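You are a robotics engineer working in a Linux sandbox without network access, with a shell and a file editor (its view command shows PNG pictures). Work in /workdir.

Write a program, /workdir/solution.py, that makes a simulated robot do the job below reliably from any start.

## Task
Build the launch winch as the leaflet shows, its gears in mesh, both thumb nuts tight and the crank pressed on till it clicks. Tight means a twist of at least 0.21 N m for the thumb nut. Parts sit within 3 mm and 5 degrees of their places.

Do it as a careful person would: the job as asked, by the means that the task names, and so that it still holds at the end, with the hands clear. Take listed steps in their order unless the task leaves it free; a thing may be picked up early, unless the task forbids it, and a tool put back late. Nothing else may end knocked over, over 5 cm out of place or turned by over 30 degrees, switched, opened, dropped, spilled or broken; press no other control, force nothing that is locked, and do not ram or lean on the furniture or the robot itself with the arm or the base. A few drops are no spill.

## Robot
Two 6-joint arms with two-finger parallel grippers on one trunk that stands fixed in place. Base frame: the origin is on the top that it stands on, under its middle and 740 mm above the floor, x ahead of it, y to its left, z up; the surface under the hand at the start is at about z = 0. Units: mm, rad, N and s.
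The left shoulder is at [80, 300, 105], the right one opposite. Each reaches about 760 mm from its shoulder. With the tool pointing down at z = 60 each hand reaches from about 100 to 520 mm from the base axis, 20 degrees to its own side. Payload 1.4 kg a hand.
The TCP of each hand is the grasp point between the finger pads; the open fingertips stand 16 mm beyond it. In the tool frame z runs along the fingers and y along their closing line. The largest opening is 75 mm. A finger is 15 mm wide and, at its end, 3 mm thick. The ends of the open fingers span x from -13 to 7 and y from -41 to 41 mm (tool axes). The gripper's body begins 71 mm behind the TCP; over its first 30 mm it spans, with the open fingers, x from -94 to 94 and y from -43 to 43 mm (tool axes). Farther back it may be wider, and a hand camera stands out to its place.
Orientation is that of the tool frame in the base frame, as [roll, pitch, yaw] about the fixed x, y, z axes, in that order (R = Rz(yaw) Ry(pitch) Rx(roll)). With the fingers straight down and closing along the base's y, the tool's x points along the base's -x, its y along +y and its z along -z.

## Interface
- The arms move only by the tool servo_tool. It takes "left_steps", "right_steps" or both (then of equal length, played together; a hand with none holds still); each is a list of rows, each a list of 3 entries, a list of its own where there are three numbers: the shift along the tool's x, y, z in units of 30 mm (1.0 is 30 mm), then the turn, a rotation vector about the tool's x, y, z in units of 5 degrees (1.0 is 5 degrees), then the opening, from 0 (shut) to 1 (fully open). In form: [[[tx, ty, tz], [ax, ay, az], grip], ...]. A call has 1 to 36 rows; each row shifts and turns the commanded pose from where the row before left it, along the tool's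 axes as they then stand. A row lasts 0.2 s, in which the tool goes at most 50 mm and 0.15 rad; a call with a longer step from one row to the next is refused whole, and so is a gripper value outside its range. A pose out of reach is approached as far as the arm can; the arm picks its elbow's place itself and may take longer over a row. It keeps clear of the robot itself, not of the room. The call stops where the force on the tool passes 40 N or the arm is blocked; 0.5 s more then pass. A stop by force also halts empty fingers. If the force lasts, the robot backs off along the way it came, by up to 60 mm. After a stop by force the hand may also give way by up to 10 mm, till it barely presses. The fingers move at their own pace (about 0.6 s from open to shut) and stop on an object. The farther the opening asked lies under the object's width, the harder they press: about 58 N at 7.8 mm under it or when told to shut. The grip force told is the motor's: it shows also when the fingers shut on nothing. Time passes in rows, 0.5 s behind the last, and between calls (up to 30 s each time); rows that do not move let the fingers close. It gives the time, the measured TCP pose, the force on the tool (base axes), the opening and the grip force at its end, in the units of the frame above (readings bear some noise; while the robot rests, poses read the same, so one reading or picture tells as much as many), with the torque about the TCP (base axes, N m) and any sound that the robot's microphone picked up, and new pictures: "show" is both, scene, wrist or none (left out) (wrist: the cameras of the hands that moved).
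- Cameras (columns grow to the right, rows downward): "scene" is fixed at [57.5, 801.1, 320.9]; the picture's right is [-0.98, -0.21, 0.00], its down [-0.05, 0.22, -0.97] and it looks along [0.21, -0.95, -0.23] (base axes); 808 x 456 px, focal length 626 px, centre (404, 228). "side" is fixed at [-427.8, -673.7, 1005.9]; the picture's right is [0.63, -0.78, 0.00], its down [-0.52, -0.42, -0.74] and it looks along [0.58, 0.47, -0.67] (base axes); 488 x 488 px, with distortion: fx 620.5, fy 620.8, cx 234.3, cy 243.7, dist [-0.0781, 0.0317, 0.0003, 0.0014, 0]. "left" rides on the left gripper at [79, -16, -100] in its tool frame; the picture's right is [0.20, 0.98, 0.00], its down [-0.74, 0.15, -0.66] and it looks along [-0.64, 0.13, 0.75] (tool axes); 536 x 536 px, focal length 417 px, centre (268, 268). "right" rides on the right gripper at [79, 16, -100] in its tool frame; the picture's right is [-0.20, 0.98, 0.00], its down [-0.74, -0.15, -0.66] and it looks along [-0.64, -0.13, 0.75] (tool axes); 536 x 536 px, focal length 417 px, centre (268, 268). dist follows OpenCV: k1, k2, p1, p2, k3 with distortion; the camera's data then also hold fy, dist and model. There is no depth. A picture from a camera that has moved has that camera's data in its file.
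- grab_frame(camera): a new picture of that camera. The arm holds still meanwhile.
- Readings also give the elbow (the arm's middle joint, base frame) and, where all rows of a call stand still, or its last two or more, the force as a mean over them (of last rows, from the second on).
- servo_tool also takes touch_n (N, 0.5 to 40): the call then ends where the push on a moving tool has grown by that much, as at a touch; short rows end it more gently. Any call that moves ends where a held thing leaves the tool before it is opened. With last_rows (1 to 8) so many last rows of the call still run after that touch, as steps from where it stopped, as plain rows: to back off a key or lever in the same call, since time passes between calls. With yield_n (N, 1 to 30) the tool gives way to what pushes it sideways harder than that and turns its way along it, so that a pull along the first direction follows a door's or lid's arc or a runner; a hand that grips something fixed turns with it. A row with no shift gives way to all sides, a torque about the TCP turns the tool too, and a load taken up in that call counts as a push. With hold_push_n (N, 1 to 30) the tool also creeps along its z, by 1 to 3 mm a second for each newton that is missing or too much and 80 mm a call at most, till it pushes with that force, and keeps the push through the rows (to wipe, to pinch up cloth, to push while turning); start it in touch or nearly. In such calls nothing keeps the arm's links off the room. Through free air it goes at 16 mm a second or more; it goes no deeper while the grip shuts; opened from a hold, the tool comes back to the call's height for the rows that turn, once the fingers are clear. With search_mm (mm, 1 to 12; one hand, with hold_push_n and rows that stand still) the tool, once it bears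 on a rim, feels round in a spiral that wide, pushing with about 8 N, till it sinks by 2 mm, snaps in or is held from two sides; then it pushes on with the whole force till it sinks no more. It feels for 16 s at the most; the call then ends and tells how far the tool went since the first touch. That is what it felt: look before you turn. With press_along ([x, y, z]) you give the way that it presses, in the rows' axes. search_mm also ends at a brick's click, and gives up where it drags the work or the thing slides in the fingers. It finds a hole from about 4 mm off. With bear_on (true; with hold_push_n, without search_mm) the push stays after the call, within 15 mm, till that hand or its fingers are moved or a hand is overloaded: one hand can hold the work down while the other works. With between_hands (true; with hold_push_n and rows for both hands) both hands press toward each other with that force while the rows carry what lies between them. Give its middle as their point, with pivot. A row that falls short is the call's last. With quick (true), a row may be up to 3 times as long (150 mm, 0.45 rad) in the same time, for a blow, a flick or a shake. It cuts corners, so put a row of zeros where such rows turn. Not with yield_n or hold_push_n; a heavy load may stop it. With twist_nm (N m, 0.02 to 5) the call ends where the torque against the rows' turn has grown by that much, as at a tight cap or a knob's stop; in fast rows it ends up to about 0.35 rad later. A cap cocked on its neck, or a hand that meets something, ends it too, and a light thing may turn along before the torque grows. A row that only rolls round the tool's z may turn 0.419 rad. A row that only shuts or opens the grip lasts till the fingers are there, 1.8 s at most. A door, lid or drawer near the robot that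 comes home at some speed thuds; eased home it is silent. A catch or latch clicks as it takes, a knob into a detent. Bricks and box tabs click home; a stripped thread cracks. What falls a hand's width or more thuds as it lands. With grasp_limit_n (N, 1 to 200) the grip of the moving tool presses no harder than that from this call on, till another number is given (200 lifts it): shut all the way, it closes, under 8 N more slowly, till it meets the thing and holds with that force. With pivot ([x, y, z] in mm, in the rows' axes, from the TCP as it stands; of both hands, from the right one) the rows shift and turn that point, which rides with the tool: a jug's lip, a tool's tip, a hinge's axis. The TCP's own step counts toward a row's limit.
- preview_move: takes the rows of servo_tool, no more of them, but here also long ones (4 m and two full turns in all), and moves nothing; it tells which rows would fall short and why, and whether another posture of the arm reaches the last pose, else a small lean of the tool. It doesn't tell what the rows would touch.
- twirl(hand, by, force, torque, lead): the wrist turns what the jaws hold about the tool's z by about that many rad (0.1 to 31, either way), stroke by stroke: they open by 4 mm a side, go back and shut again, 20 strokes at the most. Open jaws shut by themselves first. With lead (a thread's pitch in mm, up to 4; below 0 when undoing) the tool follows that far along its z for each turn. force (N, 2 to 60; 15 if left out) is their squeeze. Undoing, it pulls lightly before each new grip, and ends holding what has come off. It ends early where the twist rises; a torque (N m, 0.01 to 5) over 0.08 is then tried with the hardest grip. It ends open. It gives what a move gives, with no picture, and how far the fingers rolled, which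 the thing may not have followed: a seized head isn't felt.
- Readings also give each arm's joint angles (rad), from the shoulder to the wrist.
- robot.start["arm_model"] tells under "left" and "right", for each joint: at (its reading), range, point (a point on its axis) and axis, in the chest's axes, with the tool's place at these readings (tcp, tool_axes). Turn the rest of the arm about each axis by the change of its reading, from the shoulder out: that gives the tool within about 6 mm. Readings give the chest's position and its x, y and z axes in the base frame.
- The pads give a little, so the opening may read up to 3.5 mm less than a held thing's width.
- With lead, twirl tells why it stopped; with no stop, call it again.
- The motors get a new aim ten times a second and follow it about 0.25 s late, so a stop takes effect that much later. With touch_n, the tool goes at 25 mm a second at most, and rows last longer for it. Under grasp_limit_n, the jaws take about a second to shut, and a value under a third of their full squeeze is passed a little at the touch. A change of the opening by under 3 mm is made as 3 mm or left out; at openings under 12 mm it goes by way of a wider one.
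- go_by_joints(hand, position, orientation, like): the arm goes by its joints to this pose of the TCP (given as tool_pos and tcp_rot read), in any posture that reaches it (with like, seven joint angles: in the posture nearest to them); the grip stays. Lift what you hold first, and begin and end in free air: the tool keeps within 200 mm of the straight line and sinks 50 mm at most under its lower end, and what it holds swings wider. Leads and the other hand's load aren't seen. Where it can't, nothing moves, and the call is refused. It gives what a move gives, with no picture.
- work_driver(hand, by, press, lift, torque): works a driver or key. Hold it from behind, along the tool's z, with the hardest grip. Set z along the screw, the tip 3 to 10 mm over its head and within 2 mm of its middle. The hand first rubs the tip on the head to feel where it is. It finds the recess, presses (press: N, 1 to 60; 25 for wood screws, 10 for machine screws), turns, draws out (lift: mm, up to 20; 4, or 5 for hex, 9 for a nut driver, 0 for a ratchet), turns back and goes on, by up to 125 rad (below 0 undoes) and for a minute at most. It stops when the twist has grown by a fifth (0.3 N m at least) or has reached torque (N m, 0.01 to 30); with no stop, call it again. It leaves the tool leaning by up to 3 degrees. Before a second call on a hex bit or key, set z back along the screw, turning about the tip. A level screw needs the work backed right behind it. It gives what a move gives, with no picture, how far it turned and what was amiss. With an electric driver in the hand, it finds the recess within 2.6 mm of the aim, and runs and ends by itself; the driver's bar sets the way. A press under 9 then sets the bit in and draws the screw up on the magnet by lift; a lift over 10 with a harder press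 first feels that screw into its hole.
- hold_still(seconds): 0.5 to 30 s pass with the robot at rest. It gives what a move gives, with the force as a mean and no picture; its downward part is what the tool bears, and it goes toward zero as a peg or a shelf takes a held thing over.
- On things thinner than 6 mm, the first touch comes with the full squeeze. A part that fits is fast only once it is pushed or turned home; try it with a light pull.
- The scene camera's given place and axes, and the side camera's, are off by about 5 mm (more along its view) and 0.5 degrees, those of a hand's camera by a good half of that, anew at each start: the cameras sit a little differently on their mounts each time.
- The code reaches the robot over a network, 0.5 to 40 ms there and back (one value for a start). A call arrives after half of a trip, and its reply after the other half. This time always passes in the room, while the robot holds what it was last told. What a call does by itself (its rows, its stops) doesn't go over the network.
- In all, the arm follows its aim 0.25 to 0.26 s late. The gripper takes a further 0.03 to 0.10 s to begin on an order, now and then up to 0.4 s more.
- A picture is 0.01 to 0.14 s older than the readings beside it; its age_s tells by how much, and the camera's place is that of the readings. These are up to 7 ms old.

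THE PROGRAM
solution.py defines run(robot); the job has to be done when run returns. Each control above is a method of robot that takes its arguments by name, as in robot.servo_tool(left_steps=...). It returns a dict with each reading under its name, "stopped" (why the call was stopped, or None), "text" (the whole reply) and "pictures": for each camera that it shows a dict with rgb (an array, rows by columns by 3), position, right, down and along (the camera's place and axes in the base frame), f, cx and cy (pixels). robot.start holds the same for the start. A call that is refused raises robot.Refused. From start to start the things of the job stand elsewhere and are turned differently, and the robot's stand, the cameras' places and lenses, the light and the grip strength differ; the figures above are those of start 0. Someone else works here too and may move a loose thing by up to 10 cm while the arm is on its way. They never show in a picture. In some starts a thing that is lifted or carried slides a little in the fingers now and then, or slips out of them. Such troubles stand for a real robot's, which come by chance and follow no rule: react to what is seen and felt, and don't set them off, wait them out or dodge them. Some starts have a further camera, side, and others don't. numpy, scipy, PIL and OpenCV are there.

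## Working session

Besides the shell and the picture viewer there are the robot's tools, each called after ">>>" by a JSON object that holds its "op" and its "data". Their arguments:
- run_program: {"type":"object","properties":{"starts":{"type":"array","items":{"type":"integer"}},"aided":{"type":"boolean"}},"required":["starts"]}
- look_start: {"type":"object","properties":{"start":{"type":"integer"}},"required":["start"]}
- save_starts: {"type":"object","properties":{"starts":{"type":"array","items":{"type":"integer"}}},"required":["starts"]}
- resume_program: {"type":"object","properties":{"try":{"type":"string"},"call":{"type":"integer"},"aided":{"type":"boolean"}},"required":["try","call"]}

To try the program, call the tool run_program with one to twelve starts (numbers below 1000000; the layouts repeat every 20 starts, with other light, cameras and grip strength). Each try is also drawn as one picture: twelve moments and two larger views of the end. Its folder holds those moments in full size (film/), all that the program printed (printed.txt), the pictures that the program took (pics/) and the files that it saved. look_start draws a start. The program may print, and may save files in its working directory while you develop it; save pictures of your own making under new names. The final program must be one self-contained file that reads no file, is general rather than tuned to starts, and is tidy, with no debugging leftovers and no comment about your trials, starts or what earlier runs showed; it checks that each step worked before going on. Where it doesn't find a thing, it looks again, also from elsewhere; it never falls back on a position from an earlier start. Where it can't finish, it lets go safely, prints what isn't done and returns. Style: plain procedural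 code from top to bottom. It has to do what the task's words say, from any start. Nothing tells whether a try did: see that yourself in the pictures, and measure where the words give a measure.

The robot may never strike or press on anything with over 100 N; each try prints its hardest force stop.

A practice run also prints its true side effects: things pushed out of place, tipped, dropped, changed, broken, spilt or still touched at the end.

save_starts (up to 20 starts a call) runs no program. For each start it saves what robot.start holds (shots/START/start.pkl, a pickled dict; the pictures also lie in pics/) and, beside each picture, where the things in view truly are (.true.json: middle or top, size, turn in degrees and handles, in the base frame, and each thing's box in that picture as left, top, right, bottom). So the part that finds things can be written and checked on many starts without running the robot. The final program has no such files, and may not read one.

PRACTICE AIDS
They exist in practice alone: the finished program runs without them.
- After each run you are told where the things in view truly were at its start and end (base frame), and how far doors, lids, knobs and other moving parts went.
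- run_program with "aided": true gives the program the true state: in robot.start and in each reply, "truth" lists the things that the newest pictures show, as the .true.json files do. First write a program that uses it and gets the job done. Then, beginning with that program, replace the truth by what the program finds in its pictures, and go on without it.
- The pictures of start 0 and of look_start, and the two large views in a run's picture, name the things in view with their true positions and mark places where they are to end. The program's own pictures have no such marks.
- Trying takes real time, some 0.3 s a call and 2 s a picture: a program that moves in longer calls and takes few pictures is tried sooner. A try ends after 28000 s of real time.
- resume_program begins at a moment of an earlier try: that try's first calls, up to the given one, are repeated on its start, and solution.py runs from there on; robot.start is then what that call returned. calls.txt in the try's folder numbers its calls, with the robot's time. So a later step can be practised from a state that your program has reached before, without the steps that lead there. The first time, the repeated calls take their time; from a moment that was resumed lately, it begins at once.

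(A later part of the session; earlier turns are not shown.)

```bash
cd /workdir; cat src/j_hands.py src/k_fit.py
```

```text
# ---------------------------------------------------------------- taking hold

def centred(in_hand, hold):
    """The axes of the held spot once the fingers have shut on it, and the part's pose in the hand then."""
    T = in_hand @ hold.frame
    T = aligned(T, unit(T[:3, 2] * [1, 0, 1]))
    T[1, 3] = 0
    spot = axes_pose([np.cross(Y, T[:3, 2]), Y, T[:3, 2]], T[:3, 3])
    if hold.flat:
        T = spot @ spin(Z, np.pi * (T[1, 1] < 0))
    return spot, T @ inverse(hold.frame)


def doubt_about(spot, T, spread):
    """The covariance, in a pose's own axes, for shifts and turns of this spread in another spot's axes."""
    M = inverse(T) @ spot
    A = np.kron(np.eye(2), M[:3, :3])
    A[:3, 3:] = np.cross(M[:3, 3], M[:3, :3].T).T
    return A @ np.diag(np.square(spread)) @ A.T


def slides_seen(view, kind, in_hand, spot, down):
    """The poses that a part has most likely slid or swung to between the fingers."""
    mount = camera_mount(view.arm)
    points, ways = edges_of(kind, in_hand, mount[:3, 3])
    shown = ~hidden_by(kind, in_hand, mount[:3, 3], carry(in_hand, points), -0.15)
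    points, ways = (each[shown][::1 + shown.sum() // 130] for each in (points, ways))
    down = unit(down * [1, 0, 1])
    shifts = np.array([way * (down + aside * np.cross(Y, down)) for way in np.arange(-6, 26, 0.8) for aside in np.arange(-3, 4) * 0.06])
    trials = []
    for angle in np.arange(-30, 31, 1.5):
        T = spot @ spin(Y, angle * DEG) @ inverse(spot) @ in_hand
        normals = pixels_and_normals(view, inverse(T) @ mount, points, ways)[1]
        moved = carry(T, points) + shifts[:, None]
        pixels, weights = project(view, mount, moved), before_hand(view, mount, moved) * rarity(normals)
        step = np.linalg.norm(sample(view.tones, pixels + 1.5 * normals) - sample(view.tones, pixels - 1.5 * normals), axis=2)
        scores = (np.minimum(step, 1.0) * weights).sum(1) / (weights.sum(1) + 0.2) - 0.001 * abs(angle)
        trials.append((scores.max(), shifted(T, shifts[scores.argmax()])))
    return [T for _, T in sorted(trials, key=lambda trial: -trial[0])[:3]]


def measure_held(view):
    """Fits the held part in the picture, also where it has slid in the fingers."""
    held = view.arm.held
    tool, others = view.camera @ inverse(camera_mount(view.arm)), things_in(view, but=held)
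    yaw = 0.4 if held.hold.flat else 5

    def fit(start, centre, slide, turn):
        spot, centre = centred(centre, held.hold)
        doubt = doubt_about(spot, centre, (slide, 0.3, slide, 0.4 * DEG, turn * DEG, yaw * DEG))
        T, found = fit_part(view, held.kind, tool @ start, doubt, others, tool @ centre)
        return found, inverse(tool) @ T

    held.found, T = fit(held.pose, held.taken, 1.0, 1.5)
    if held.found < 0.7:
        starts = slides_seen(view, held.kind, held.pose, centred(held.pose, held.hold)[0], -tool[2, :3])
        found, slid = max([fit(start, start, 1.0, 2.0) for start in starts] + [(0, T)], key=lambda each: each[0])
        if found > max(held.found + 0.15, 0.55):
            held.found, held.taken, T = found, slid, slid
    if held.found > 0.45:
        held.pose = T


def look(arm, about=True):
    """Takes a picture and brings what is known of the arm, its load and (if asked) the loose parts up to date."""
    view = photograph(arm)
    if arm.held:
        measure_held(view)
    view.registered = (world.board_found and (register(view) > 0 or register(view, play=7) > 0)
                       or arm.grey is None and find_board(view))
    if view.registered:
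        arm.slip = view.camera @ inverse(true_tool(arm, view.joints) @ camera_mount(arm))
        balance_white(view)
    view.camera = tool_now(arm) @ camera_mount(arm)
    if arm.grey is not None:
        view.paints = paints(view)
        if about:
            see_parts(view)
            see_axles(view)
            if 'axle' in world.astray:
                see_stray_axles(view)
    return view


def held_pose(arm):
    return tool_now(arm) @ arm.held.pose


def seen_again(view, part):
    """The part as a close picture shows it. If the frame is out of sight, its height corrects the arm's."""
    if part.view != view.number and part.kind in COLOUR:
        others = obstacles(but=part)
        fit = fit_lying(view, part.kind, [part.pose], others, covered_by(view, others), 14)
        if fit[0] > LIKELY:
            note_part(view, *fit)
    seen = [other for other in loose_parts(part.kind) if other.view == view.number
            and np.linalg.norm(place_of(other) - place_of(part)) < 130]
    if not any(other is part for other in seen):
        gone_astray(part.kind, place_of(part))
        if part.view != view.number:
            forget(part)
    if not seen:
        raise Trouble(f'the {part.kind} is not where it was')
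    part = min(seen, key=lambda other: np.linalg.norm(place_of(other) - place_of(part)))
    gap = part.pose[2, 3] - laid(view, part.kind, part.pose, obstacles(but=part))[2, 3]
    if not view.registered and abs(gap) < 7:
        view.arm.slip, part.pose = shifted(view.arm.slip, -gap * Z), shifted(part.pose, -gap * Z)
    return part


def reach_down(arm, tool):
    """Brings the open fingers round a part, feeling their way."""
    glide(arm, moved_out(tool, 28))
    for out in (12, 4, 0, 0):
        if miss(arm, tool) > 1.0 and feel(arm, moved_out(tool, out), 4, 9):
            rise(arm, 2.5)
            if miss(arm, tool) > 6:
                raise Trouble('the fingers met something over the part')
            break
    if world.reply[arm.hand + '_contact_force'][2] > 3.5:
        rise(arm, 2)


def close_on(arm, part, hold):
    """Shuts the fingers on a part, a second time if the picture doesn't show it square between them."""
    for last in (False, True):
        in_hand = centred(inverse(tool_now(arm)) @ part.pose, hold)[1]
        arm.held = SimpleNamespace(kind=part.kind, pose=in_hand, taken=in_hand, hold=hold, found=0.0,
                                   fingers=finger_depths(arm, hold.width))
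        set_opening(arm, 0)
        if not holding(arm):
            raise Trouble(f'the {part.kind} is not in the fingers')
        look(arm, about=False)
        if last or arm.held.found + FAINT.get(part.kind, 0) > 0.61:
            return
        set_opening(arm, hold.width + GAP)


def pick_up(part, plan):
    """Takes a part by the planned grasp, after a close look, and lifts it clear."""
    arm, kind = plan.arm, part.kind
    for _ in range(4):
        arm.grip = (plan.hold.width + 2 * GAP + 16) / FULL_OPENING
        travel(arm, moved_out(plan.tool, 40))
        part = seen_again(look(arm), part)
        plan = plan_carry(part, plan.goal, [arm]) if part.kind == kind else None
        if plan is None:
            raise Trouble(f'the {kind} cannot be taken as it lies')
        if miss(arm, moved_out(plan.tool, 40)) < 20:
            break
    else:
        raise Trouble(f'the {kind} does not hold still')
    part.pose, arm.grip = plan.pose, (plan.hold.width + 2 * GAP) / FULL_OPENING
    reach_down(arm, plan.tool)
    forget(part)
    close_on(arm, part, plan.hold)
    for out, pace in ((18, 6), (22, 12)):
        glide(arm, moved_out(tool_now(arm), out), pace)
    if not holding(arm):
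        raise Trouble(f'the {kind} has left the fingers')


def let_go(arm, up):
    """Opens the fingers and lifts the hand clear; the part is taken to be where it was held."""
    part = new_part(arm.held.kind, held_pose(arm))
    set_opening(arm, arm.held.hold.width + GAP)
    arm.held = None
    world.parts.append(part)
    glide(arm, moved_out(tool_now(arm), up), 8)
    return part
# ---------------------------------------------------------------- fitting a part

def tool_over(arm, goal, height, aside=(0, 0)):
    """The tool's pose, near its present one, that has the held part this high over its place."""
    seat = goal_pose(goal)
    T = aligned(held_pose(arm), seat[:3, 2])
    if goal.period:
        T = T @ spin(Z, wrapped(offset(T, seat)[5], goal.period))
    T[:3, 3] = seat[:3, 3] + (*aside, height)
    return T @ inverse(arm.held.pose)


def height_over(arm, goal):
    return held_pose(arm)[2, 3] - goal_pose(goal)[2, 3]


def off_line(arm, goal, aside=(0, 0)):
    """How far the held part's foot is from being in line with its place, in mm; turns count as well."""
    gap = offset(held_pose(arm), tool_over(arm, goal, height_over(arm, goal), aside) @ arm.held.pose)
    lever = 90 if arm.held.kind == 'bridge' else 35
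    return max(np.linalg.norm(gap[:3]), lever * np.linalg.norm(gap[3:]))


def bring(arm, goal):
    """Carries the held part to high over its place; again if it has slid in the fingers meanwhile."""
    for _ in range(4):
        taken = arm.held.taken
        cost, tool = best_place(arm, arm.held.pose, arm.held.hold.width, goal, obstacles())
        if not np.isfinite(cost):
            raise Trouble(f'the {arm.held.kind} cannot be set down as it is held')
        travel(arm, shifted(tool, (goal.entry + HOVER) * Z))
        look(arm, about=False)
        if not holding(arm):
            raise Trouble(f'the {arm.held.kind} has left the fingers')
        if arm.held.taken is taken:
            return


def line_up(arm, goal, aside):
    """Comes down in steps to just over where the part engages, correcting by a picture at each."""
    clearest = 0.0
    for gap, within in ((14, 0), (8, 0), (4.5, 0.7), (3.5, 0.8), (3, 0.9), (2.5, 1.0), (2.5, 1.2), (2.5, 0)):
        if gap > height_over(arm, goal) - goal.entry + 2 and gap > 5:
            continue
        target = tool_over(arm, goal, goal.entry + gap, aside)
        if gap < 5:
            target = between(tool_over_here(arm, goal, goal.entry + gap), target, 0.75)
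        if feel(arm, target, 4, 8):
            rise(arm, 8)
        look(arm, about=False)
        clearest = max(clearest, arm.held.found)
        if off_line(arm, goal, aside) < within:
            break
    if clearest < 0.48:
        raise Trouble(f'the {arm.held.kind} is not to be seen in the fingers')


def tool_over_here(arm, goal, height):
    return shifted(tool_now(arm), (height - height_over(arm, goal)) * Z)


def lower(arm, goal, height, pace, push):
    """Lowers the held part straight down to this height over its place; tells whether it met something first."""
    return feel(arm, tool_over_here(arm, goal, height), pace, push)


def engage(arm, goal):
    """Gets the held part into its hole or onto its shaft, trying a little aside if it stays on the rim.

    Where the rim is felt higher than it was seen, the goal is taken to be that much higher.
    """
    depth = min(6.0, goal.entry)
    for aside in [(0, 0), (0, 0), (1.2, 0), (-0.6, 1.1), (-0.6, -1.1), (0, 0), (0.6, 1.1), (0.6, -1.1), (-1.2, 0)]:
        line_up(arm, goal, aside)
        lower(arm, goal, goal.entry - depth - 1, 1.5, 6)
        look(arm, about=False)
        if height_over(arm, goal) < goal.entry - 0.58 * depth:
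            return
        goal.at = shifted(goal.at, np.clip(height_over(arm, goal) - goal.entry - 1, 0, 3) * Z)
        rise(arm, 11, 6)
        look(arm, about=False)
    raise Trouble(f'the {arm.held.kind} does not go in')


def wiggle(arm, angle):
    """Turns the held part to and fro about its own axis."""
    part, tool = held_pose(arm), tool_now(arm)
    turns = [turned_about(tool, part[:3, 3], part[:3, 2] * angle * share) for share in (0.5, 1, 0.5, 0, -0.5, -1, -0.5, 0)]
    send(arm, rows_to(arm, turns, 1.0), twist_nm=0.8)


def slide_home(arm, goal):
    """Lowers an engaged part till it sits, working it to and fro where it sticks."""
    for attempt in range(7):
        if height_over(arm, goal) > 13:
            lower(arm, goal, 11, 4, 12)
        lower(arm, goal, -3, 1.5, 7)
        look(arm, about=False)
        lack = tips_lack(arm, tool_over_here(arm, goal, 0)[None], arm.held.hold.width, obstacles())[0]
        near_enough = 5.0 if arm.held.kind == 'crank' else max(1.8 + np.clip(lack - 1, 0, 4), 3.5 * (attempt > 1))
        if height_over(arm, goal) < near_enough:
            rise(arm, 1.5)
            return
        rise(arm, 2)
        wiggle(arm, (1 if arm.held.kind == 'bridge' else 7) * DEG)
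    raise Trouble(f'the {arm.held.kind} does not go home')


def put_down(arm, goal):
    """Sets the held part down on a free spot."""
    bring(arm, goal)
    if not lower(arm, goal, 8, 4, 8):
        lower(arm, goal, -6, 1.5, 5)
    rise(arm, 1)
    part = let_go(arm, 40)
    gone_astray(part.kind, place_of(part))
    look(arm)


def set_aside(arm):
    """Sets the held part down on the mat, as nearly upright as the grip allows."""
    held = new_part(arm.held.kind, held_pose(arm))
    spots = sorted(free_spots(held), key=lambda spot: np.linalg.norm(spot - place_of(held))
                   + 2 * abs(np.linalg.norm((spot - arm.points[0])[:2]) - 300))
    upright, hanging = aligned(held.pose, Z), aligned(tool_now(arm), -Z) @ arm.held.pose
    if held.kind == 'bridge':
        goals = [bridge_rest()]
    else:
        goals = [make_goal(resting(held.kind, pose(turn=turn_of(between(upright, hanging, share))), spot), 0, (0,), swings=ANY_WAY)
                 for share in (0, 0.25, 0.5, 0.75, 1) for spot in spots[:24:4]]
    for goal in goals:
        if np.isfinite(best_place(arm, arm.held.pose, arm.held.hold.width, goal, obstacles())[0]):
            return put_down(arm, goal)
    raise Trouble(f'there is no room to set the {held.kind} down')


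def lift_out(arm, by):
    """Lifts the hand straight up, as far as it reaches and nothing holds it back."""
    for _ in range(int(by / 15) + 1):
        tool = shifted(tool_now(arm), 15 * Z)
        if leeway(arm, readings_for(arm, tool)[0]) < 0.02 or send(arm, rows_to(arm, [tool], 5), touch_n=20):
            return
```

```bash
cd /workdir; cat src/l_fasten.py src/m_job.py; cat dbg.py x3.py x4.py build.sh
```

```text
# ---------------------------------------------------------------- the nuts and the crank

PITCH, NUT_WIDTH, THREAD = 1.25, 27.0, 8.0
TWIST = 0.42
HUB_TOP, SNAP = 17.1, 2.0


def round_nut(seat, height, yaws):
    """The tool's poses for holding a nut that is this high over its seat."""
    return np.array([pose(seat + (height + 18.5) * Z) @ tool_turn(yaw, 0) for yaw in np.atleast_1d(yaws)])


def best_sweep(nut, seat):
    """The arm that can turn farthest round a nut, and its headings from a stroke's start to its end."""
    yaws, sweeps = np.arange(720, 0, -7.5) * DEG, []
    for arm in world.arms.values():
        stages = [round_nut(seat, height, yaws) for height in (0, 12, 30)]
        costs = awkwardness(arm, stages, NUT_WIDTH + 2 * GAP, obstacles(but=nut))
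        for count in (21, 17, 13, 9):
            worst = np.lib.stride_tricks.sliding_window_view(costs, count).max(1)
            sweeps.append((worst.min() - count / 3 + arm.parked, arm, yaws[worst.argmin():][:count]))
    cost, arm, yaws = min(sweeps, key=lambda sweep: sweep[0])
    if not np.isfinite(cost):
        raise Trouble('the nut is out of reach')
    return arm, yaws


def twist_felt(arm):
    return world.reply[arm.hand + '_wrist_torque'][2]


def grip_nut(arm, tool, opening):
    """Brings the open fingers round the nut and closes them."""
    for _ in range(3):
        if miss(arm, tool) > 2:
            glide(arm, tool, 6)
    if abs(set_opening(arm, opening) - NUT_WIDTH + 1.5) > 3:
        raise Trouble('the nut is not between the fingers')


def tighten(arm, free):
    """Turns the gripped nut on, a little at a time, till the twist beyond the free one is enough; tells whether it is."""
    twists = []
    for _ in range(22):
        send(arm, [row(arm, np.r_[0, 0, 0, 0, 0, 2.5 * DEG]), row(arm), row(arm)])
        twists.append(twist_felt(arm) - free)
        if len(twists) > 2 and np.mean(twists[-2:]) > TWIST:
            return True
    return np.mean(twists[-5:]) > 0.7 * TWIST


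def screw_down(nut):
    """Turns a nut down its stud, stroke by stroke, and tightens it."""
    seat = carry(board_pose(), (0, nut.step.y, nut.step.seat - THREAD))
    arm, yaws = best_sweep(nut, seat)
    height, free, seated = nut.pose[2, 3] - seat[2], [0.04], False
    arm.grip = (NUT_WIDTH + 2 * GAP) / FULL_OPENING
    travel(arm, round_nut(seat, height + 24, yaws[0])[0])
    look(arm, about=False)
    if feel(arm, round_nut(seat, height + 8, yaws[0])[0], 4, 8) or feel(arm, round_nut(seat, height, yaws[0])[0], 3, 8):
        raise Trouble('the fingers met something over the nut')
    for stroke in range(round(2.5 * THREAD / PITCH * 2 * np.pi / np.ptp(yaws))):
        if (stroke % 4 == 0 or seated) and check_place(look(arm, about=False), nut):
            seat = carry(board_pose(), (0, nut.step.y, nut.step.seat - THREAD))
            height = (height + nut.pose[2, 3] - seat[2]) / 2
        seated &= height < 2
        grip_nut(arm, round_nut(seat, height, yaws[0])[0], 0 if seated else NUT_WIDTH - 3.5)
        before, tight = tool_now(arm), seated and tighten(arm, np.median(free))
        if not seated:
            seated = bool(send(arm, rows_to(arm, round_nut(seat, height - 0.3, yaws[1:]), 12), twist_nm=0.16))
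            free += [] if seated else [twist_felt(arm)]
        turned = offset(before, tool_now(arm))[5]
        height = max(height - turned * PITCH / (2 * np.pi), 0)
        nut.pose[2, 3] = seat[2] + height
        set_opening(arm, NUT_WIDTH + 2 * GAP)
        if tight:
            return rise(arm, 30)
        back = yaws[yaws > yaws[0] - max(turned, 0.01)][::-1]
        send(arm, rows_to(arm, round_nut(seat, height, back), 12) + [row(arm)])
    raise Trouble('the nut does not get tight')


def press_home(crank):
    """Presses on the crank's hub with shut fingers till it clicks."""
    top = carry(board_pose(), (0, crank.step.y, crank.step.seat + HUB_TOP))
    tools = np.array([pose(top) @ tool_turn(yaw, lean * DEG) @ pose((-0.7, 0, -15)) for yaw in ANY_WAY for lean in (0, 8)])
    options = [(cost + arm.parked + abs(tool[2, 0]) * 5, arm, tool) for arm in world.arms.values() for cost, tool
               in zip(awkwardness(arm, [shifted(tools, up * Z) for up in (4, 20, 40)], 0, obstacles()), tools)]
    cost, arm, tool = min(options, key=lambda option: option[0])
    if not np.isfinite(cost):
        raise Trouble('the crank is out of reach')
    world.sounds = ''
    travel(arm, shifted(tool, 40 * Z))
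    set_opening(arm, 0)
    for push in (24, 33):
        for up in (18, 8, 4):
            look(arm, about=False)
            feel(arm, shifted(tool, up * Z), 4, 8)
        feel(arm, shifted(tool_now(arm), -36 * Z), 1.5, push)
        rise(arm, shifted(tool, 36 * Z)[2, 3] - tool_now(arm)[2, 3], 8)
        if 'snap' in world.sounds or 'click' in world.sounds:
            crank.pose[2, 3] = top[2] - HUB_TOP - SNAP
            return
    raise Trouble('the crank does not click')
# ---------------------------------------------------------------- the job

SHAFT_FOOT = PLATE_TOP - HOLE_DEPTH
AXLE_TOP, PINION_TOP, BRIDGE_TOP = SHAFT_FOOT + 70, SHAFT_FOOT + 84, POST_TOP + 8
ATTEMPTS = 12


def make_step(kind, y, seat, mouth, driver=None):
    """A part, its place along the frame, and its foot's height where it comes to rest and where it engages."""
    return SimpleNamespace(kind=kind, y=y, seat=seat, mouth=mouth, driver=driver)


STEPS = [*[make_step('axle', y, SHAFT_FOOT, PLATE_TOP) for y in HOLES[1:]],
         make_step('pinion', HOLES[0], SHAFT_FOOT, PLATE_TOP),
         make_step('short spacer', HOLES[2], PLATE_TOP, AXLE_TOP),
         make_step('tall spacer', HOLES[3], PLATE_TOP, AXLE_TOP),
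         make_step('blue gear', HOLES[1], PLATE_TOP, AXLE_TOP, driver='pinion'),
         make_step('green gear', HOLES[2], PLATE_TOP + 9, AXLE_TOP, driver='blue gear'),
         make_step('drum', HOLES[3], PLATE_TOP + 18, AXLE_TOP, driver='green gear'),
         make_step('bridge', 0, POST_TOP, PINION_TOP),
         *[make_step('nut', y, BRIDGE_TOP + THREAD, STUD_TOP) for y in POSTS],
         make_step('crank', HOLES[0], BRIDGE_TOP + 2.4 + SNAP, PINION_TOP)]
FASTEN = {'nut': screw_down, 'crank': press_home}


def goal_of(step):
    """A step's goal; a gear is to come with its gaps facing its driver's teeth."""
    seat, entry = board_pose() @ pose((0, step.y, step.seat)), step.mouth - step.seat
    if step.driver:
        driver = next(part for part in world.parts if part.fixed and part.kind == step.driver)
        phase = wrapped(heading((inverse(board_pose()) @ driver.pose)[:3, 0]) + FIRST_TOOTH[12] + np.pi / 2, 2 * np.pi / 12)
        return make_goal(seat @ spin(Z, np.pi / 2 - phase * 12 / 28 - FIRST_TOOTH[28] - np.pi / 28), entry, period=2 * np.pi / 28)
    return make_goal(seat, entry, (0,), 2 * np.pi) if step.kind == 'bridge' else make_goal(seat, entry)


def fetch(kind, goal):
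    """Takes a part of this kind so that it can go to its goal, by way of a free spot if that is better. Gives the arm."""
    for relays in range(6):
        part = locate(kind, goal_pose(goal)[:3, 3])
        plan = plan_carry(part, goal)
        if not plan or plan.cost > UNCLEAR and relays < 4:
            if part.distance > NEAR:
                inspect(part)
                continue
            plan = cheapest((plan, best_relay(part, goal)))
        if not plan:
            raise Trouble(f'the {kind} cannot be taken as it lies')
        pick_up(part, plan)
        if plan.goal is goal:
            return plan.arm
        put_down(plan.arm, plan.goal)
    raise Trouble(f'the {kind} cannot be brought within reach')


def confirm(part, view=None):
    """Makes sure that a fitted part is in its place, by this picture or by some closer ones."""
    if not (view and check_place(view, part)) and not any(check_place(look_closely(place_of(part)), part) for _ in range(3)):
        forget(part)
        gone_astray(part.kind, place_of(part))
        raise Trouble(f'the {part.kind} has not stayed in its place')


def set_in(step):
    """Fetches a step's part, fits it, and sees that it stays there."""
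    goal = goal_of(step)
    arm = fetch(step.kind, goal)
    bring(arm, goal)
    engage(arm, goal)
    slide_home(arm, goal)
    part = let_go(arm, 24 + goal.entry / 4)
    part.pose = aligned(part.pose, Z)
    part.pose[:3, 3] = carry(board_pose(), (0, step.y, step.seat))
    part.fixed, part.step = True, step
    if step.kind != 'axle' or sum(axle.kind == 'axle' and (axle.fixed or in_rack(axle)) for axle in world.parts) > 2:
        world.astray.discard(step.kind)
    confirm(part, look(arm, about=False))
    return part


def do_step(step):
    """Does what is left of one step of the leaflet."""
    part = next((part for part in world.parts if part.step is step), None)
    if part:
        confirm(part)
    else:
        part = set_in(step)
    if step.kind in FASTEN:
        FASTEN[step.kind](part)


def persist(action, *arguments):
    """Does something, trying again after a mishap."""
    for attempt in range(ATTEMPTS):
        try:
            if attempt:
                recover()
            return action(*arguments)
        except (Trouble, world.robot.Refused, ValueError, cv2.error) as trouble:
            print(f'Trying again: {trouble}.')
            if world.aim:
                world.aim[0].failures.append(world.aim[1])
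            world.aim = None
    raise Trouble('there were too many mishaps')


def recover():
    """After a mishap: notes a part that was lost, lifts the hands clear and sets down what they still hold."""
    allow_for_shift()
    for arm in world.arms.values():
        if arm.held and not holding(arm):
            gone_astray(arm.held.kind, held_pose(arm)[:3, 3])
            arm.held = None
        if not arm.held and world.reply[arm.hand + '_grasp_force'] > 5:
            set_opening(arm, opening_of(arm) + GAP)
        lowest = carry(tool_now(arm), moving_balls(arm, opening_of(arm))[:, :3])[:, 2].min()
        if not arm.parked and lowest < PINION_TOP + 10:
            lift_out(arm, PINION_TOP + 10 - lowest)
        if arm.held:
            set_aside(arm)


def begin(robot):
    """Sets up what is known of the arms and their cameras."""
    start = robot.start
    world.robot, world.reply, world.parts, world.pictures, world.sounds = robot, start, [], 0, ''
    world.board_found, world.astray, world.missed, world.aim = False, set(), None, None
    world.chance = np.random.default_rng(0)
    world.state = np.zeros(2 * ARM_STATES + 4)
    world.doubt = np.diag(np.r_[ARM_DOUBT, ARM_DOUBT, BOARD_DOUBT] ** 2)
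    world.arms = {hand: make_arm(start, hand) for hand in HANDS}
    world.farthest = max(read_tool(hand)[0, 3] for hand in HANDS) + 40
    for arm in world.arms.values():
        view = make_view(arm, start['pictures'][arm.hand])
        calibrate_mount(arm, [view])
        place_view(view)
        arm.lens = SimpleNamespace(size=view.size, focal=view.focal, centre=view.centre, mask=view.mask)


def clear_away():
    for arm in world.arms.values():
        park(arm)


def run(robot):
    begin(robot)
    undone = list(STEPS)
    try:
        persist(get_bearings)
        persist(survey)
        while undone:
            persist(do_step, undone[0])
            undone.pop(0)
        print('The winch is built.')
    except Trouble as trouble:
        print(f'Giving up, as {trouble}. Not done: ' + ', '.join(step.kind for step in undone))
    try:
        if undone:
            persist(recover)
        persist(clear_away)
    except Trouble:
        print('The hands could not be taken clear.')
# ---- dev hook
import pickle, copy, time, traceback, os, zlib, resource
_log = open('log.z', 'wb')
def keep(e): pickle.dump(zlib.compress(pickle.dumps(e), 1), _log); _log.flush()
np.set_printoptions(suppress=True, linewidth=200, precision=2)
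class Logger:
    def __init__(s, robot):
        s.robot = robot; s.start = robot.start; s.Refused = robot.Refused; s.n = 0; s.first = 0; keep(dict(start=robot.start))
    def __getattr__(s, name):
        f = getattr(s.robot, name)
        def g(**k):
            snap = snapshot() if k.get('show') == 'wrist' else None
            t = time.time(); r = f(**k); s.n += 1
            if 'heard' in r.get('text', ''): say('   HEARD', r['text'][r['text'].index('heard'):][:60].replace('\n', ' '))
            slim = dict(r, pictures={c: {a: b for a, b in p.items() if a != 'rgb'} for c, p in r.get('pictures', {}).items()})
            keep(dict(n=s.n, m=s.n - s.first, name=name, args=k, reply=slim, snap=snap, real=time.time() - t))
            return r
        return g
_trace = open('trace.txt', 'w')
def say(*a): print('#%d' % world.robot.n, *a, file=_trace, flush=True)
def snapshot(): return pickle.dumps({k: v for k, v in vars(world).items() if k not in ('robot', 'reply')})
def mark(name):
    keep(dict(mark=world.robot.n, name=name, snap=snapshot())); say('MARK', name, 'clock %.0f' % world.reply['clock'])
def rel(T):
    B = inverse(board_pose()) @ T
    return '[%.1f %.1f %.1f | %.1f %.1f yaw %.1f]' % (*B[:3, 3], *(np.arcsin(B[:2, 2]) / DEG), heading(B[:3, 0]) / DEG)
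def forces(arm):
    r = world.reply; return 'F%s w%.1f' % (np.round(r[arm.hand + '_contact_force'], 1), r[arm.hand + '_grip_width'])
def traced(name, after):
    f = globals()[name]
    def g(*a, **k):
        t = time.time()
        try: r = f(*a, **k)
        except Trouble as e: say('  !', name, e); raise
        except (ValueError, cv2.error): say('  ! BUG', traceback.format_exc()); raise
        after(r, time.time() - t, *a, **k); return r
    globals()[name] = g
def _look(v, t, arm, *a, **k):
    h = arm.held
    say('look', arm.hand[0], 'pic', v.number, 'reg' if v.registered else 'NOREG', 'slip', offset(true_tool(arm, v.joints), tool_now(arm))[:3],
        *(('held %.2f' % h.found, rel(held_pose(arm)), 'inhand', offset(h.taken, h.pose) / np.r_[1, 1, 1, DEG, DEG, DEG]) if h else ('tool', rel(tool_now(arm)))), '%.1fs' % t)
def _glide(r, t, arm, tool, *a, **k):
    say('  glide err', (tool_now(arm)[:3, 3] - tool[:3, 3]), '%.1fdeg' % (np.linalg.norm(offset(tool, tool_now(arm))[3:]) / DEG), rel(held_pose(arm)) if arm.held else '', forces(arm))
def _feel(r, t, arm, tool, pace, push):
    say('  feel', pace, push, 'TOUCH(%s)' % world.reply['stopped'][:60] if r else '', 'err', (tool_now(arm)[:3, 3] - tool[:3, 3]), '%.1fdeg' % (np.linalg.norm(offset(tool, tool_now(arm))[3:]) / DEG), rel(held_pose(arm)) if arm.held else '', forces(arm))
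traced('look', _look); traced('glide', _glide); traced('feel', _feel)
for _n in ('wiggle',): traced(_n, lambda r, t, arm, *a, _n=_n: say(' ', _n, world.reply['stopped'], rel(held_pose(arm)), forces(arm)))
for _n in ('pick_up', 'bring', 'engage', 'slide_home', 'put_down'): traced(_n, lambda r, t, *a, _n=_n: mark(_n))
traced('best_relay', lambda r, t, *a: say('relay', r and (r.arm.hand, '%.1f' % r.cost, rel(goal_pose(r.goal))), '%.1fs' % t))
traced('follow', lambda r, t, arm, tool: say('follow', arm.hand[0], rel(tool), 'miss %.1f' % miss(arm, tool), forces(arm)))
traced('plan_carry', lambda p, t, part, *a, **k: say('plan', part.kind, rel(part.pose), p and '%s cost %.1f lean %.0f' % (p.arm.hand, p.cost, np.arctan2(-p.tool[2, 0], -p.tool[2, 2]) / DEG), '%.1fs' % t) if 'but' not in k else None)
traced('set_opening', lambda r, t, arm, o: say('  opening', o, forces(arm)))
def print(*a, **k):
    import builtins
    builtins.print(*(a if k else [' '.join(map(str, a)).replace('Trying again: ', '').replace('the arm was stopped: stopped in', '')[:70]]), **k)
def run(robot):
    L = Logger(robot); t0 = time.time(); world.robot = L
    try:
        if 'RESUME' in globals():
            f = open('/workdir/runs/%s/log.z' % RESUME[0], 'rb')
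            while f.peek(1):
                e = pickle.loads(zlib.decompress(pickle.load(f)))
                if e.get('mark') == RESUME[1]: snap = e['snap']
            vars(world).update(pickle.loads(snap)); world.reply = robot.start; L.n = L.first = RESUME[1]
        else: begin(L)
        job()
    except Exception: say(traceback.format_exc()); print(traceback.format_exc()[-300:])
    print('real %.0f cpu %.0f MB %.0f calls %d clock %.0f' % (time.time() - t0, time.process_time(), resource.getrusage(0).ru_maxrss / 1024, L.n, world.reply['clock']))
LAST = 13
traced('check_place', lambda r, t, view, part, *a: say('check', part.kind, r, '%.2f' % part.merit, rel(part.pose)))
traced('tighten', lambda r, t, arm, free: say('tighten', r, free, twist_felt(arm)))
traced('grip_nut', lambda r, t, arm, *a: say('  grip_nut', rel(tool_now(arm)), twist_felt(arm)))
traced('set_in', lambda r, t, step: mark('set_in'))
traced('do_step', lambda r, t, step: None)
traced('recover', lambda r, t: mark('recovered'))
def job():
    if not hasattr(world, 'done'):
        persist(get_bearings); persist(survey); world.done = 0; mark('survey')
        for p in world.parts: say(p.kind, round(p.merit, 2), rel(p.pose))
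    for p in world.parts:
        if p.step: p.step = next(s for s in STEPS if (s.kind, s.y) == (p.step.kind, p.step.y))
    for step in STEPS[world.done:LAST]:
        say('=== STEP', step.kind, step.y)
        persist(do_step, step)
        world.done += 1; mark('done')
    persist(clear_away)
    print('ALL DONE')
exec(open('/workdir/x3.py').read())
_dice = np.random.default_rng(int(time.time() * 1000) % 100000 + os.getpid())
_send, _bring, _engage, _dropped = send, bring, engage, set()
def bring(arm, goal):
    global send
    p = 0.35 if arm.held.kind in ('axle', 'nut') else 0.6
    key = (world.done, goal.entry > 0)
    if key not in _dropped and _dice.random() < p * (1 if goal.entry else 0.5):
        def dropping(arm, rows, **o):
            global send
            if not arm.held: return _send(arm, rows, **o)
            send = _send; k = int(_dice.integers(2, max(len(rows) - 1, 3))); g = (arm.held.hold.width + 14) / 75
            _send(arm, rows[:k] + [[r[0], r[1], g] for r in rows[k:k + 2]] + [[[0, 0, 0], [0, 0, 0], g]] * 2 + [row(arm)] * 3)
            say('DROP', arm.held.kind, rel(held_pose(arm)), 'row', k, 'of', len(rows))
            return 'DROP'
        send = dropping
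    _dropped.add(key)
    try: return _bring(arm, goal)
    finally: send = _send
def engage(arm, goal):
    if arm.held.kind in ('nut', 'crank') and ('s', world.done) not in _dropped:
        _dropped.add(('s', world.done)); a = _dice.uniform(0, 6.28)
        line_up(arm, goal, (2.5 * np.cos(a), 2.5 * np.sin(a)))
        lower(arm, goal, goal.entry - 5, 1.5, 6); look(arm, about=False)
        t = world.reply['clock']
        send(arm, [row(arm)] * 2, hold_push_n=8, search_mm=4, press_along=[float(v) for v in -tool_now(arm)[2, :3]])
        say('SEARCH %.1fs' % (world.reply['clock'] - t), rel(held_pose(arm)), forces(arm), world.reply['stopped'], world.reply['text'][:300].replace('\n', ' '))
        look(arm, about=False)
        if height_over(arm, goal) < goal.entry - 0.58 * min(6.0, goal.entry): return mark('engage')
        rise(arm, 11, 6); look(arm, about=False)
    return _engage(arm, goal)
#!/bin/bash
# build.sh            -> final program ; build.sh x.py -> dev build
cd /workdir
python3 - "$@" <<'P'
import glob,sys
parts=[open(f).read().strip('\n') for f in sorted(glob.glob('src/[a-y]*.py'))]
if len(sys.argv)>1: parts+=[open(f).read() for f in ['dbg.py']+sys.argv[1:]]
open('solution.py','w').write('\n\n\n'.join(parts)+'\n')
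P
python3 -m py_compile solution.py && wc -l solution.py
```

```bash
cd /workdir; cat vw.py tr ed.py; ls runs/019_start41 | head; wc -l runs/019_*/trace.txt; for s in 41 50; do echo == $s; grep -n -E "STEP|DROP|  ! |relay" runs/019_start$s/trace.txt | cut -c1-130 | head -60; done
```

```text
# vw.py RUN call[,call...] [crop] : re-run look() offline on logged pictures and draw overlays into v/a.png
from dev import *
import sys
class Stub:
    def __init__(s,r): s.r=r
    def servo_tool(s,**k): return s.r
_logs={}
def getlog(run):
    import zlib
    if run not in _logs and os.path.exists(f'/workdir/runs/{run}/log.z'):
        f=open(f'/workdir/runs/{run}/log.z','rb');log=[];marks={}
        while f.peek(1):
            e=pickle.loads(zlib.decompress(pickle.load(f)))
            if e.get('snap'): e['snap']=zlib.compress(e['snap'],1)
            if 'start' in e: start=e['start']
            elif 'mark' in e: marks[e['mark']]=(e['name'],e['snap'])
            else: log.append(e)
        _logs[run]=start,log,marks
    if run not in _logs: _logs.clear(); _logs[run]=pickle.load(open(f'/workdir/runs/{run}/log.pkl','rb'))
    return _logs[run]
def restore(run,n):
    e=next(e for e in getlog(run)[1] if e['n']>=n and e['snap'])
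    unsnap(e['snap']);r=dict(e['reply']);hand=list(r['pictures'])[0]
    if 'rgb' not in r['pictures'][hand]:
        names=sorted(glob.glob(f'/workdir/runs/{run}/pics/*.png'),key=lambda f:int(os.path.basename(f).split('_')[0]))
        name=names[-sum(1 for x in getlog(run)[1] if x['snap'] and x['n']>=e['n'])];assert hand in name
        r['pictures']={hand:dict(r['pictures'][hand],rgb=cv2.imread(name)[:,:,::-1])}
    world.reply=r;world.robot=Stub(r)
    return world.arms[hand],e
def unsnap(s):
    import zlib
    world.astray=set();world.chance=np.random.default_rng(0)
    vars(world).update(pickle.loads(s if s[0]==0x80 else zlib.decompress(s)))
def at_mark(run,n):
    _,log,marks=getlog(run);unsnap(marks[n][1]);world.reply=[e for e in log if e['n']<=n][-1]['reply']
def rel(T):
    B = inverse(board_pose()) @ T
    return '[%.1f %.1f %.1f | %.1f %.1f yaw %.1f]' % (*B[:3, 3], *(np.arcsin(B[:2, 2]) / DEG), heading(B[:3, 0]) / DEG)
def show(run,n,crop=0,about=True,s=None,draw=True):
    arm,e=restore(run,n);v=look(arm,about and not arm.held)
    items=things_in(v) if draw else []
    if arm.held: print(e['n'],'held %.2f'%arm.held.found,rel(held_pose(arm)))
    else: print(e['n'],v.registered,[(p.kind,round(p.merit,2),rel(p.pose)) for p in world.parts if p.view==v.number])
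    im=overlay(v,items,s or (2 if crop else 1),(tool_now(arm)[:3,3]+tool_now(arm)[:3,2]*(15 if arm.held else 40),crop) if crop else None)
    cv2.putText(im,str(e['n']),(5,20),0,.7,(255,255,255),2);return im
if __name__=='__main__':
    crop=int(sys.argv[3]) if len(sys.argv)>3 else 0
    ns=[int(n) for n in sys.argv[2].split(',')]
    tile([show(sys.argv[1],n,crop,draw=len(sys.argv)<5) for n in ns],min(len(ns),3))
#!/bin/bash
# tr RUN from to : compact trace lines between call numbers
awk -v a=$2 -v b=$3 '{n=substr($1,2)+0; if (substr($1,1,1)!="#" || (n>=a && n<=b)) print}' runs/$1/trace.txt | grep "^#" | grep -v MARK | sed 's/slip \[[^]]*\]//; s/  */ /g; s/\[ /[/g; s/ [0-9.]*s$//; s/TOUCH([^)]*)[^)]*)/TOUCH/; s/ inhand.*//' | cut -c1-${4:-150}
def sub(f,a,b,n=1):
    f='/workdir/'+(f if '.' in f else [g for g in __import__('glob').glob('src/%s_*.py'%f)][0])
    s=open(f).read(); assert a in s,(f,a); open(f,'w').write(s.replace(a,b,n))
def redef(f,name,new):
    "replace a top-level function"
    import re,glob
    f='/workdir/'+(f if '.' in f else glob.glob('src/%s_*.py'%f)[0]);s=open(f).read()
    m=re.search(r'^def %s\(.*?(?=\n\n\n|\n*\Z)'%name,s,re.S|re.M);assert m,(f,name)
    s=s[:m.start()]+new.strip('\n')+s[m.end():] if new else s[:m.start()]+s[m.end():].lstrip('\n')
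    open(f,'w').write(s.rstrip('\n')+'\n')
calls.txt
film
film.png
log.z
pics
printed.txt
solution.py
trace.txt
   772 runs/019_start41/trace.txt
   640 runs/019_start44/trace.txt
   624 runs/019_start46/trace.txt
   568 runs/019_start47/trace.txt
   592 runs/019_start50/trace.txt
   963 runs/019_start51/trace.txt
   707 runs/019_start56/trace.txt
   316 runs/019_start59/trace.txt
  5182 total
== 41
48:#33 === STEP axle 17.0
64:#46 DROP axle [-46.4 205.5 138.4 | -2.3 -6.7 yaw 2.2] row 14 of 16
65:#46   ! follow the arm was stopped: DROP
66:#46   ! bring the arm was stopped: DROP
67:#46   ! set_in the arm was stopped: DROP
68:#46   ! do_step the arm was stopped: DROP
120:#87 === STEP axle -23.0
146:#109 DROP axle [-8.6 172.6 117.0 | -1.6 -3.2 yaw -21.7] row 4 of 17
147:#109   ! follow the arm was stopped: DROP
148:#109   ! bring the arm was stopped: DROP
149:#109   ! set_in the arm was stopped: DROP
150:#109   ! do_step the arm was stopped: DROP
202:#151 relay ('right', '29.9', '[79.0 155.7 13.6 | -44.7 45.3 yaw 44.7]') 26.5s
206:#154   ! pick_up the axle is not where it was
207:#154   ! set_in the axle is not where it was
208:#154   ! do_step the axle is not where it was
287:#231   ! pick_up the axle is not where it was
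288:#231   ! set_in the axle is not where it was
289:#231   ! do_step the axle is not where it was
386:#321 relay ('left', '29.9', '[31.0 204.3 13.9 | 44.7 -45.3 yaw -135.4]') 28.3s
390:#324   ! pick_up the axle is not where it was
391:#324   ! set_in the axle is not where it was
392:#324   ! do_step the axle is not where it was
404:#333 relay ('left', '30.1', '[31.1 204.3 15.9 | 44.5 -45.4 yaw -136.0]') 15.3s
418:#345 DROP axle [7.1 207.4 62.2 | 23.7 -66.0 yaw 121.8] row 4 of 11
419:#345   ! follow the arm was stopped: DROP
420:#345   ! bring the arm was stopped: DROP
421:#345   ! put_down the arm was stopped: DROP
422:#345   ! set_in the arm was stopped: DROP
423:#345   ! do_step the arm was stopped: DROP
464:#383   ! pick_up the axle is not where it was
465:#383   ! set_in the axle is not where it was
466:#383   ! do_step the axle is not where it was
487:#400 relay ('left', '29.2', '[31.0 204.3 13.5 | 44.6 -45.4 yaw -135.4]') 15.1s
490:#402   ! pick_up the axle is not where it was
491:#402   ! set_in the axle is not where it was
492:#402   ! do_step the axle is not where it was
573:#485   ! set_in no axle is to be found
574:#485   ! do_step no axle is to be found
671:#575 relay ('right', '28.9', '[31.0 204.3 13.6 | 44.7 -45.3 yaw -135.3]') 11.8s
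674:#577   ! pick_up the axle is not where it was
675:#577   ! set_in the axle is not where it was
676:#577   ! do_step the axle is not where it was
734:#634   ! set_in the place is out of reach
735:#634   ! do_step the place is out of reach
748:#645   ! set_in the place is out of reach
749:#645   ! do_step the place is out of reach
762:#655   ! set_in the place is out of reach
763:#655   ! do_step the place is out of reach
== 50
51:#37 === STEP axle 17.0
87:#63 === STEP axle -23.0
103:#75 DROP axle [-21.8 125.3 129.9 | -0.6 2.1 yaw -5.5] row 4 of 15
104:#75   ! follow the arm was stopped: DROP
105:#75   ! bring the arm was stopped: DROP
106:#75   ! set_in the arm was stopped: DROP
107:#75   ! do_step the arm was stopped: DROP
149:#106 === STEP axle -63.0
246:#201   ! set_in no axle is to be found
247:#201   ! do_step no axle is to be found
316:#269   ! set_in no axle is to be found
317:#269   ! do_step no axle is to be found
389:#339   ! set_in no axle is to be found
390:#339   ! do_step no axle is to be found
409:#351 relay ('left', '29.0', '[147.2 248.5 13.5 | -70.3 19.7 yaw 68.2]') 45.3s
492:#424 === STEP pinion 57.0
529:#451 === STEP short spacer -23.0
545:#463 DROP short spacer [-3.0 -106.1 123.8 | 1.1 1.8 yaw 82.1] row 13 of 22
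546:#463   ! follow the arm was stopped: DROP
547:#463   ! bring the arm was stopped: DROP
548:#463   ! set_in the arm was stopped: DROP
549:#463   ! do_step the arm was stopped: DROP
552:#464   ! set_in the place is out of reach
553:#464   ! do_step the place is out of reach
555:#464   ! set_in the place is out of reach
556:#464   ! do_step the place is out of reach
558:#464   ! set_in the place is out of reach
559:#464   ! do_step the place is out of reach
561:#464   ! set_in the place is out of reach
562:#464   ! do_step the place is out of reach
564:#464   ! set_in the place is out of reach
565:#464   ! do_step the place is out of reach
567:#464   ! set_in the place is out of reach
568:#464   ! do_step the place is out of reach
570:#464   ! set_in the place is out of reach
571:#464   ! do_step the place is out of reach
573:#464   ! set_in the place is out of reach
574:#464   ! do_step the place is out of reach
576:#464   ! set_in the place is out of reach
577:#464   ! do_step the place is out of reach
579:#464   ! set_in the place is out of reach
580:#464   ! do_step the place is out of reach
582:#464   ! set_in the place is out of reach
583:#464   ! do_step the place is out of reach
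```

```bash
cd /workdir; export OMP_NUM_THREADS=1; cat dev.py | head -50; ./tr 019_start50 451 464 | tail -22; ./tr 019_start41 575 655 | tail -30; ./tr 019_start41 110 156 | grep -v "follow\|glide"
```

```text
import glob,pickle,os,json,time
for _f in sorted(glob.glob('/workdir/src/[a-y]*.py')): exec(compile(open(_f).read(),_f,'exec'))
np.set_printoptions(suppress=True,linewidth=200,precision=2)
def init(start,board=None):
    world.reply=start;world.parts=[];world.pictures=0;world.board_found=board is not None
    world.state=np.zeros(2*ARM_STATES+4);world.doubt=np.diag(np.r_[ARM_DOUBT,ARM_DOUBT,30,30,.5,5*DEG]**2)
    if board is not None: world.state[-4:-2]=board
    world.arms={h:make_arm(start,h) for h in HANDS}
def overlay(view,items,s=2,crop=None,rot=True,raw=None):
    im=cv2.resize(np.uint8(np.clip(view.tones**2-4,0,255))[:,:,::-1],None,fx=s,fy=s,interpolation=cv2.INTER_CUBIC)
    for kind,T in items:
        P,W=visible_edges(view,view.camera,kind,T,[o for o in items if o[1] is not T])
        for x,y in (project(view,view.camera,carry(T,P))+.5)*s-.5:
            cv2.circle(im,(int(x*8),int(y*8)),7,(255,0,255) if 'green' in kind else (0,255,0),-1,cv2.LINE_AA,3)
    if crop is not None:
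        c=(project(view,view.camera,np.array(crop[0],float))+.5)*s;im=cv2.getRectSubPix(im,(crop[1],crop[1]),tuple(c))
    return np.ascontiguousarray(im[::-1,::-1]) if rot else im
def tile(ims,cols,name='v/a.png'):
    ims=list(ims)
    while len(ims)%cols: ims.append(ims[0]*0)
    cv2.imwrite(name,np.vstack([np.hstack(ims[i:i+cols]) for i in range(0,len(ims),cols)]))
#464 ! do_step the place is out of reach
#464 ! set_in the place is out of reach
#464 ! do_step the place is out of reach
#464 ! set_in the place is out of reach
#464 ! do_step the place is out of reach
#464 ! set_in the place is out of reach
#464 ! do_step the place is out of reach
#464 ! set_in the place is out of reach
#464 ! do_step the place is out of reach
#464 ! set_in the place is out of reach
#464 ! do_step the place is out of reach
#464 ! set_in the place is out of reach
#464 ! do_step the place is out of reach
#464 ! set_in the place is out of reach
#464 ! do_step the place is out of reach
#464 ! set_in the place is out of reach
#464 ! do_step the place is out of reach
#464 ! set_in the place is out of reach
#464 ! do_step the place is out of reach
#464 ! set_in the place is out of reach
#464 ! do_step the place is out of reach
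#464 Traceback (most recent call last):
#634 plan axle [471.3 289.1 5.2 | 80.0 9.6 yaw 8.8] None
#634 ! set_in the place is out of reach
#634 ! do_step the place is out of reach
#635 follow r [123.2 150.2 139.5 | 15.2 12.7 yaw -35.7] miss 4.0 F[-1. -1. -0.9] w75.0
#636 look r pic 268 reg tool [125.7 149.5 143.9 | 14.8 13.1 yaw -37.1]
#637 follow r [62.6 97.7 174.5 | 11.4 9.6 yaw -104.1] miss 5.8 F[1.6 -0.1 -0.8] w75.0
#638 look r pic 269 reg tool [65.7 99.1 170.7 | 12.1 9.8 yaw -102.3]
#639 follow r [88.8 -26.7 144.5 | 0.0 0.0 yaw -54.9] miss 3.1 F[0.9 0.8 1.4] w75.0
#640 look r pic 270 reg tool [87.5 -27.0 147.4 | 0.1 -0.1 yaw -56.2]
#641 follow r [108.7 -139.3 144.5 | 0.0 0.0 yaw 75.1] miss 3.1 F[-1.6 0.6 -0.6] w75.0
#642 look r pic 271 reg tool [106.9 -140.1 144.0 | -0.3 -0.3 yaw 76.8]
#644 follow r [-37.0 180.8 174.5 | 7.4 13.0 yaw -15.3] miss 3.3 F[0.5 1.9 0.5] w75.0
#645 look r pic 272 reg tool [-33.4 182.1 174.0 | 7.1 12.8 yaw -16.6]
#645 plan axle [471.3 289.1 5.2 | 80.0 9.6 yaw 8.8] None
#645 ! set_in the place is out of reach
#645 ! do_step the place is out of reach
#646 follow r [61.8 98.3 174.5 | 11.4 9.6 yaw -69.3] miss 6.0 F[-0.7 -0.9 0.2] w75.0
#647 look r pic 273 reg tool [63.3 102.1 179.3 | 12.4 10.7 yaw -68.1]
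#648 follow r [30.7 73.1 144.5 | 0.0 0.0 yaw -174.8] miss 2.0 F[-0.8 -0.1 -0.9] w75.0
#649 look r pic 274 reg tool [32.0 71.0 144.5 | 0.4 -0.8 yaw -174.9]
#650 follow r [-37.1 181.0 174.5 | 7.4 13.0 yaw -83.9] miss 3.6 F[0.7 1.5 1.3] w75.0
#651 look r pic 275 reg tool [-36.4 179.8 173.2 | 6.7 12.3 yaw -85.4]
#652 follow r [109.1 -139.3 144.5 | 0.0 0.0 yaw 75.1] miss 5.7 F[0.6 0.3 0.1] w75.0
#653 look r pic 276 reg tool [114.8 -138.8 143.8 | 0.8 0.0 yaw 76.5]
#654 follow r [-56.6 146.0 144.5 | 0.0 0.0 yaw 135.2] miss 6.0 F[-0.4 -2. -0.8] w75.0
#655 look r pic 277 reg tool [-55.3 151.3 148.5 | -0.5 1.1 yaw 134.9]
#655 plan axle [471.3 289.1 5.2 | 80.0 9.6 yaw 8.8] None
#655 ! set_in the place is out of reach
#655 ! do_step the place is out of reach
#655 Traceback (most recent call last):
#110 opening 7.0 F[0.7 1.9 0.8] w6.0
#112 look r pic 43 reg tool [-54.0 150.8 145.2 | 0.1 0.5 yaw -155.1]
#114 look r pic 44 reg tool [-56.2 148.7 145.9 | 0.1 0.0 yaw -121.2]
#116 look r pic 45 reg tool [-175.6 112.0 207.7 | 2.8 13.6 yaw -169.1]
#118 look r pic 46 reg tool [20.1 -50.8 207.7 | 13.5 4.9 yaw 95.6]
#120 look r pic 47 reg tool [20.7 -226.0 207.6 | 14.0 -4.8 yaw 88.1]
#120 plan axle [-39.5 44.7 23.7 | 0.1 89.7 yaw -90.1] right cost 29.4 lean -26
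#122 look r pic 48 reg tool [-73.2 94.3 84.2 | 27.1 -14.9 yaw 151.7]
#124 look r pic 49 reg tool [-53.0 148.2 144.2 | 1.6 0.3 yaw -155.7]
#126 look r pic 50 reg tool [-55.8 147.0 145.5 | 0.1 -0.0 yaw -120.3]
#128 look r pic 51 reg tool [-175.7 113.5 209.6 | 2.1 13.4 yaw -169.1]
#130 look r pic 52 reg tool [82.6 -24.1 140.1 | -0.8 1.2 yaw 95.5]
#132 look r pic 53 reg tool [22.6 -226.2 210.6 | 13.9 -5.8 yaw 88.2]
#132 plan axle [-41.1 54.7 23.9 | 2.1 87.8 yaw -94.1] None
#134 look r pic 54 reg tool [-72.6 95.0 84.3 | 18.9 -5.0 yaw 166.5]
#136 look r pic 55 reg tool [-53.3 148.1 143.2 | 1.5 0.2 yaw -155.8]
#138 look r pic 56 reg tool [-56.3 147.3 144.5 | 0.1 -0.3 yaw 171.4]
#140 look r pic 57 reg tool [-156.9 224.7 175.5 | 2.5 14.3 yaw -170.6]
#142 look r pic 58 reg tool [87.8 -26.3 141.7 | -0.1 0.8 yaw 95.6]
#144 look r pic 59 reg tool [22.0 -225.0 210.2 | 13.7 -5.6 yaw 88.0]
#147 look l pic 60 reg tool [86.5 347.1 144.3 | 0.2 -0.9 yaw 56.2]
#147 plan axle [-46.5 127.7 13.8 | 12.8 77.2 yaw -102.7] None
#149 look l pic 61 reg tool [-13.7 180.0 73.3 | -17.1 -8.9 yaw 30.6]
#151 look l pic 62 reg tool [29.2 244.2 142.0 | -0.7 -1.3 yaw 68.7]
#151 plan axle [-48.1 127.3 14.3 | 13.2 76.8 yaw -97.7] None
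#151 plan axle [-48.1 127.3 14.3 | 13.2 76.8 yaw -97.7] None
#151 plan axle [-48.1 127.3 14.3 | 13.2 76.8 yaw -97.7] right cost 7.7 lean 2
#151 plan axle [-48.1 127.3 14.3 | 13.2 76.8 yaw -97.7] left cost 6.7 lean 6
#151 plan axle [-48.1 127.3 14.3 | 13.2 76.8 yaw -97.7] right cost 6.5 lean 2
#151 relay ('right', '29.9', '[79.0 155.7 13.6 | -44.7 45.3 yaw 44.7]')
#154 look r pic 63 reg tool [-65.9 134.7 63.0 | 12.7 -1.6 yaw -102.8]
#154 ! pick_up the axle is not where it was
#154 ! set_in the axle is not where it was
#154 ! do_step the axle is not where it was
```

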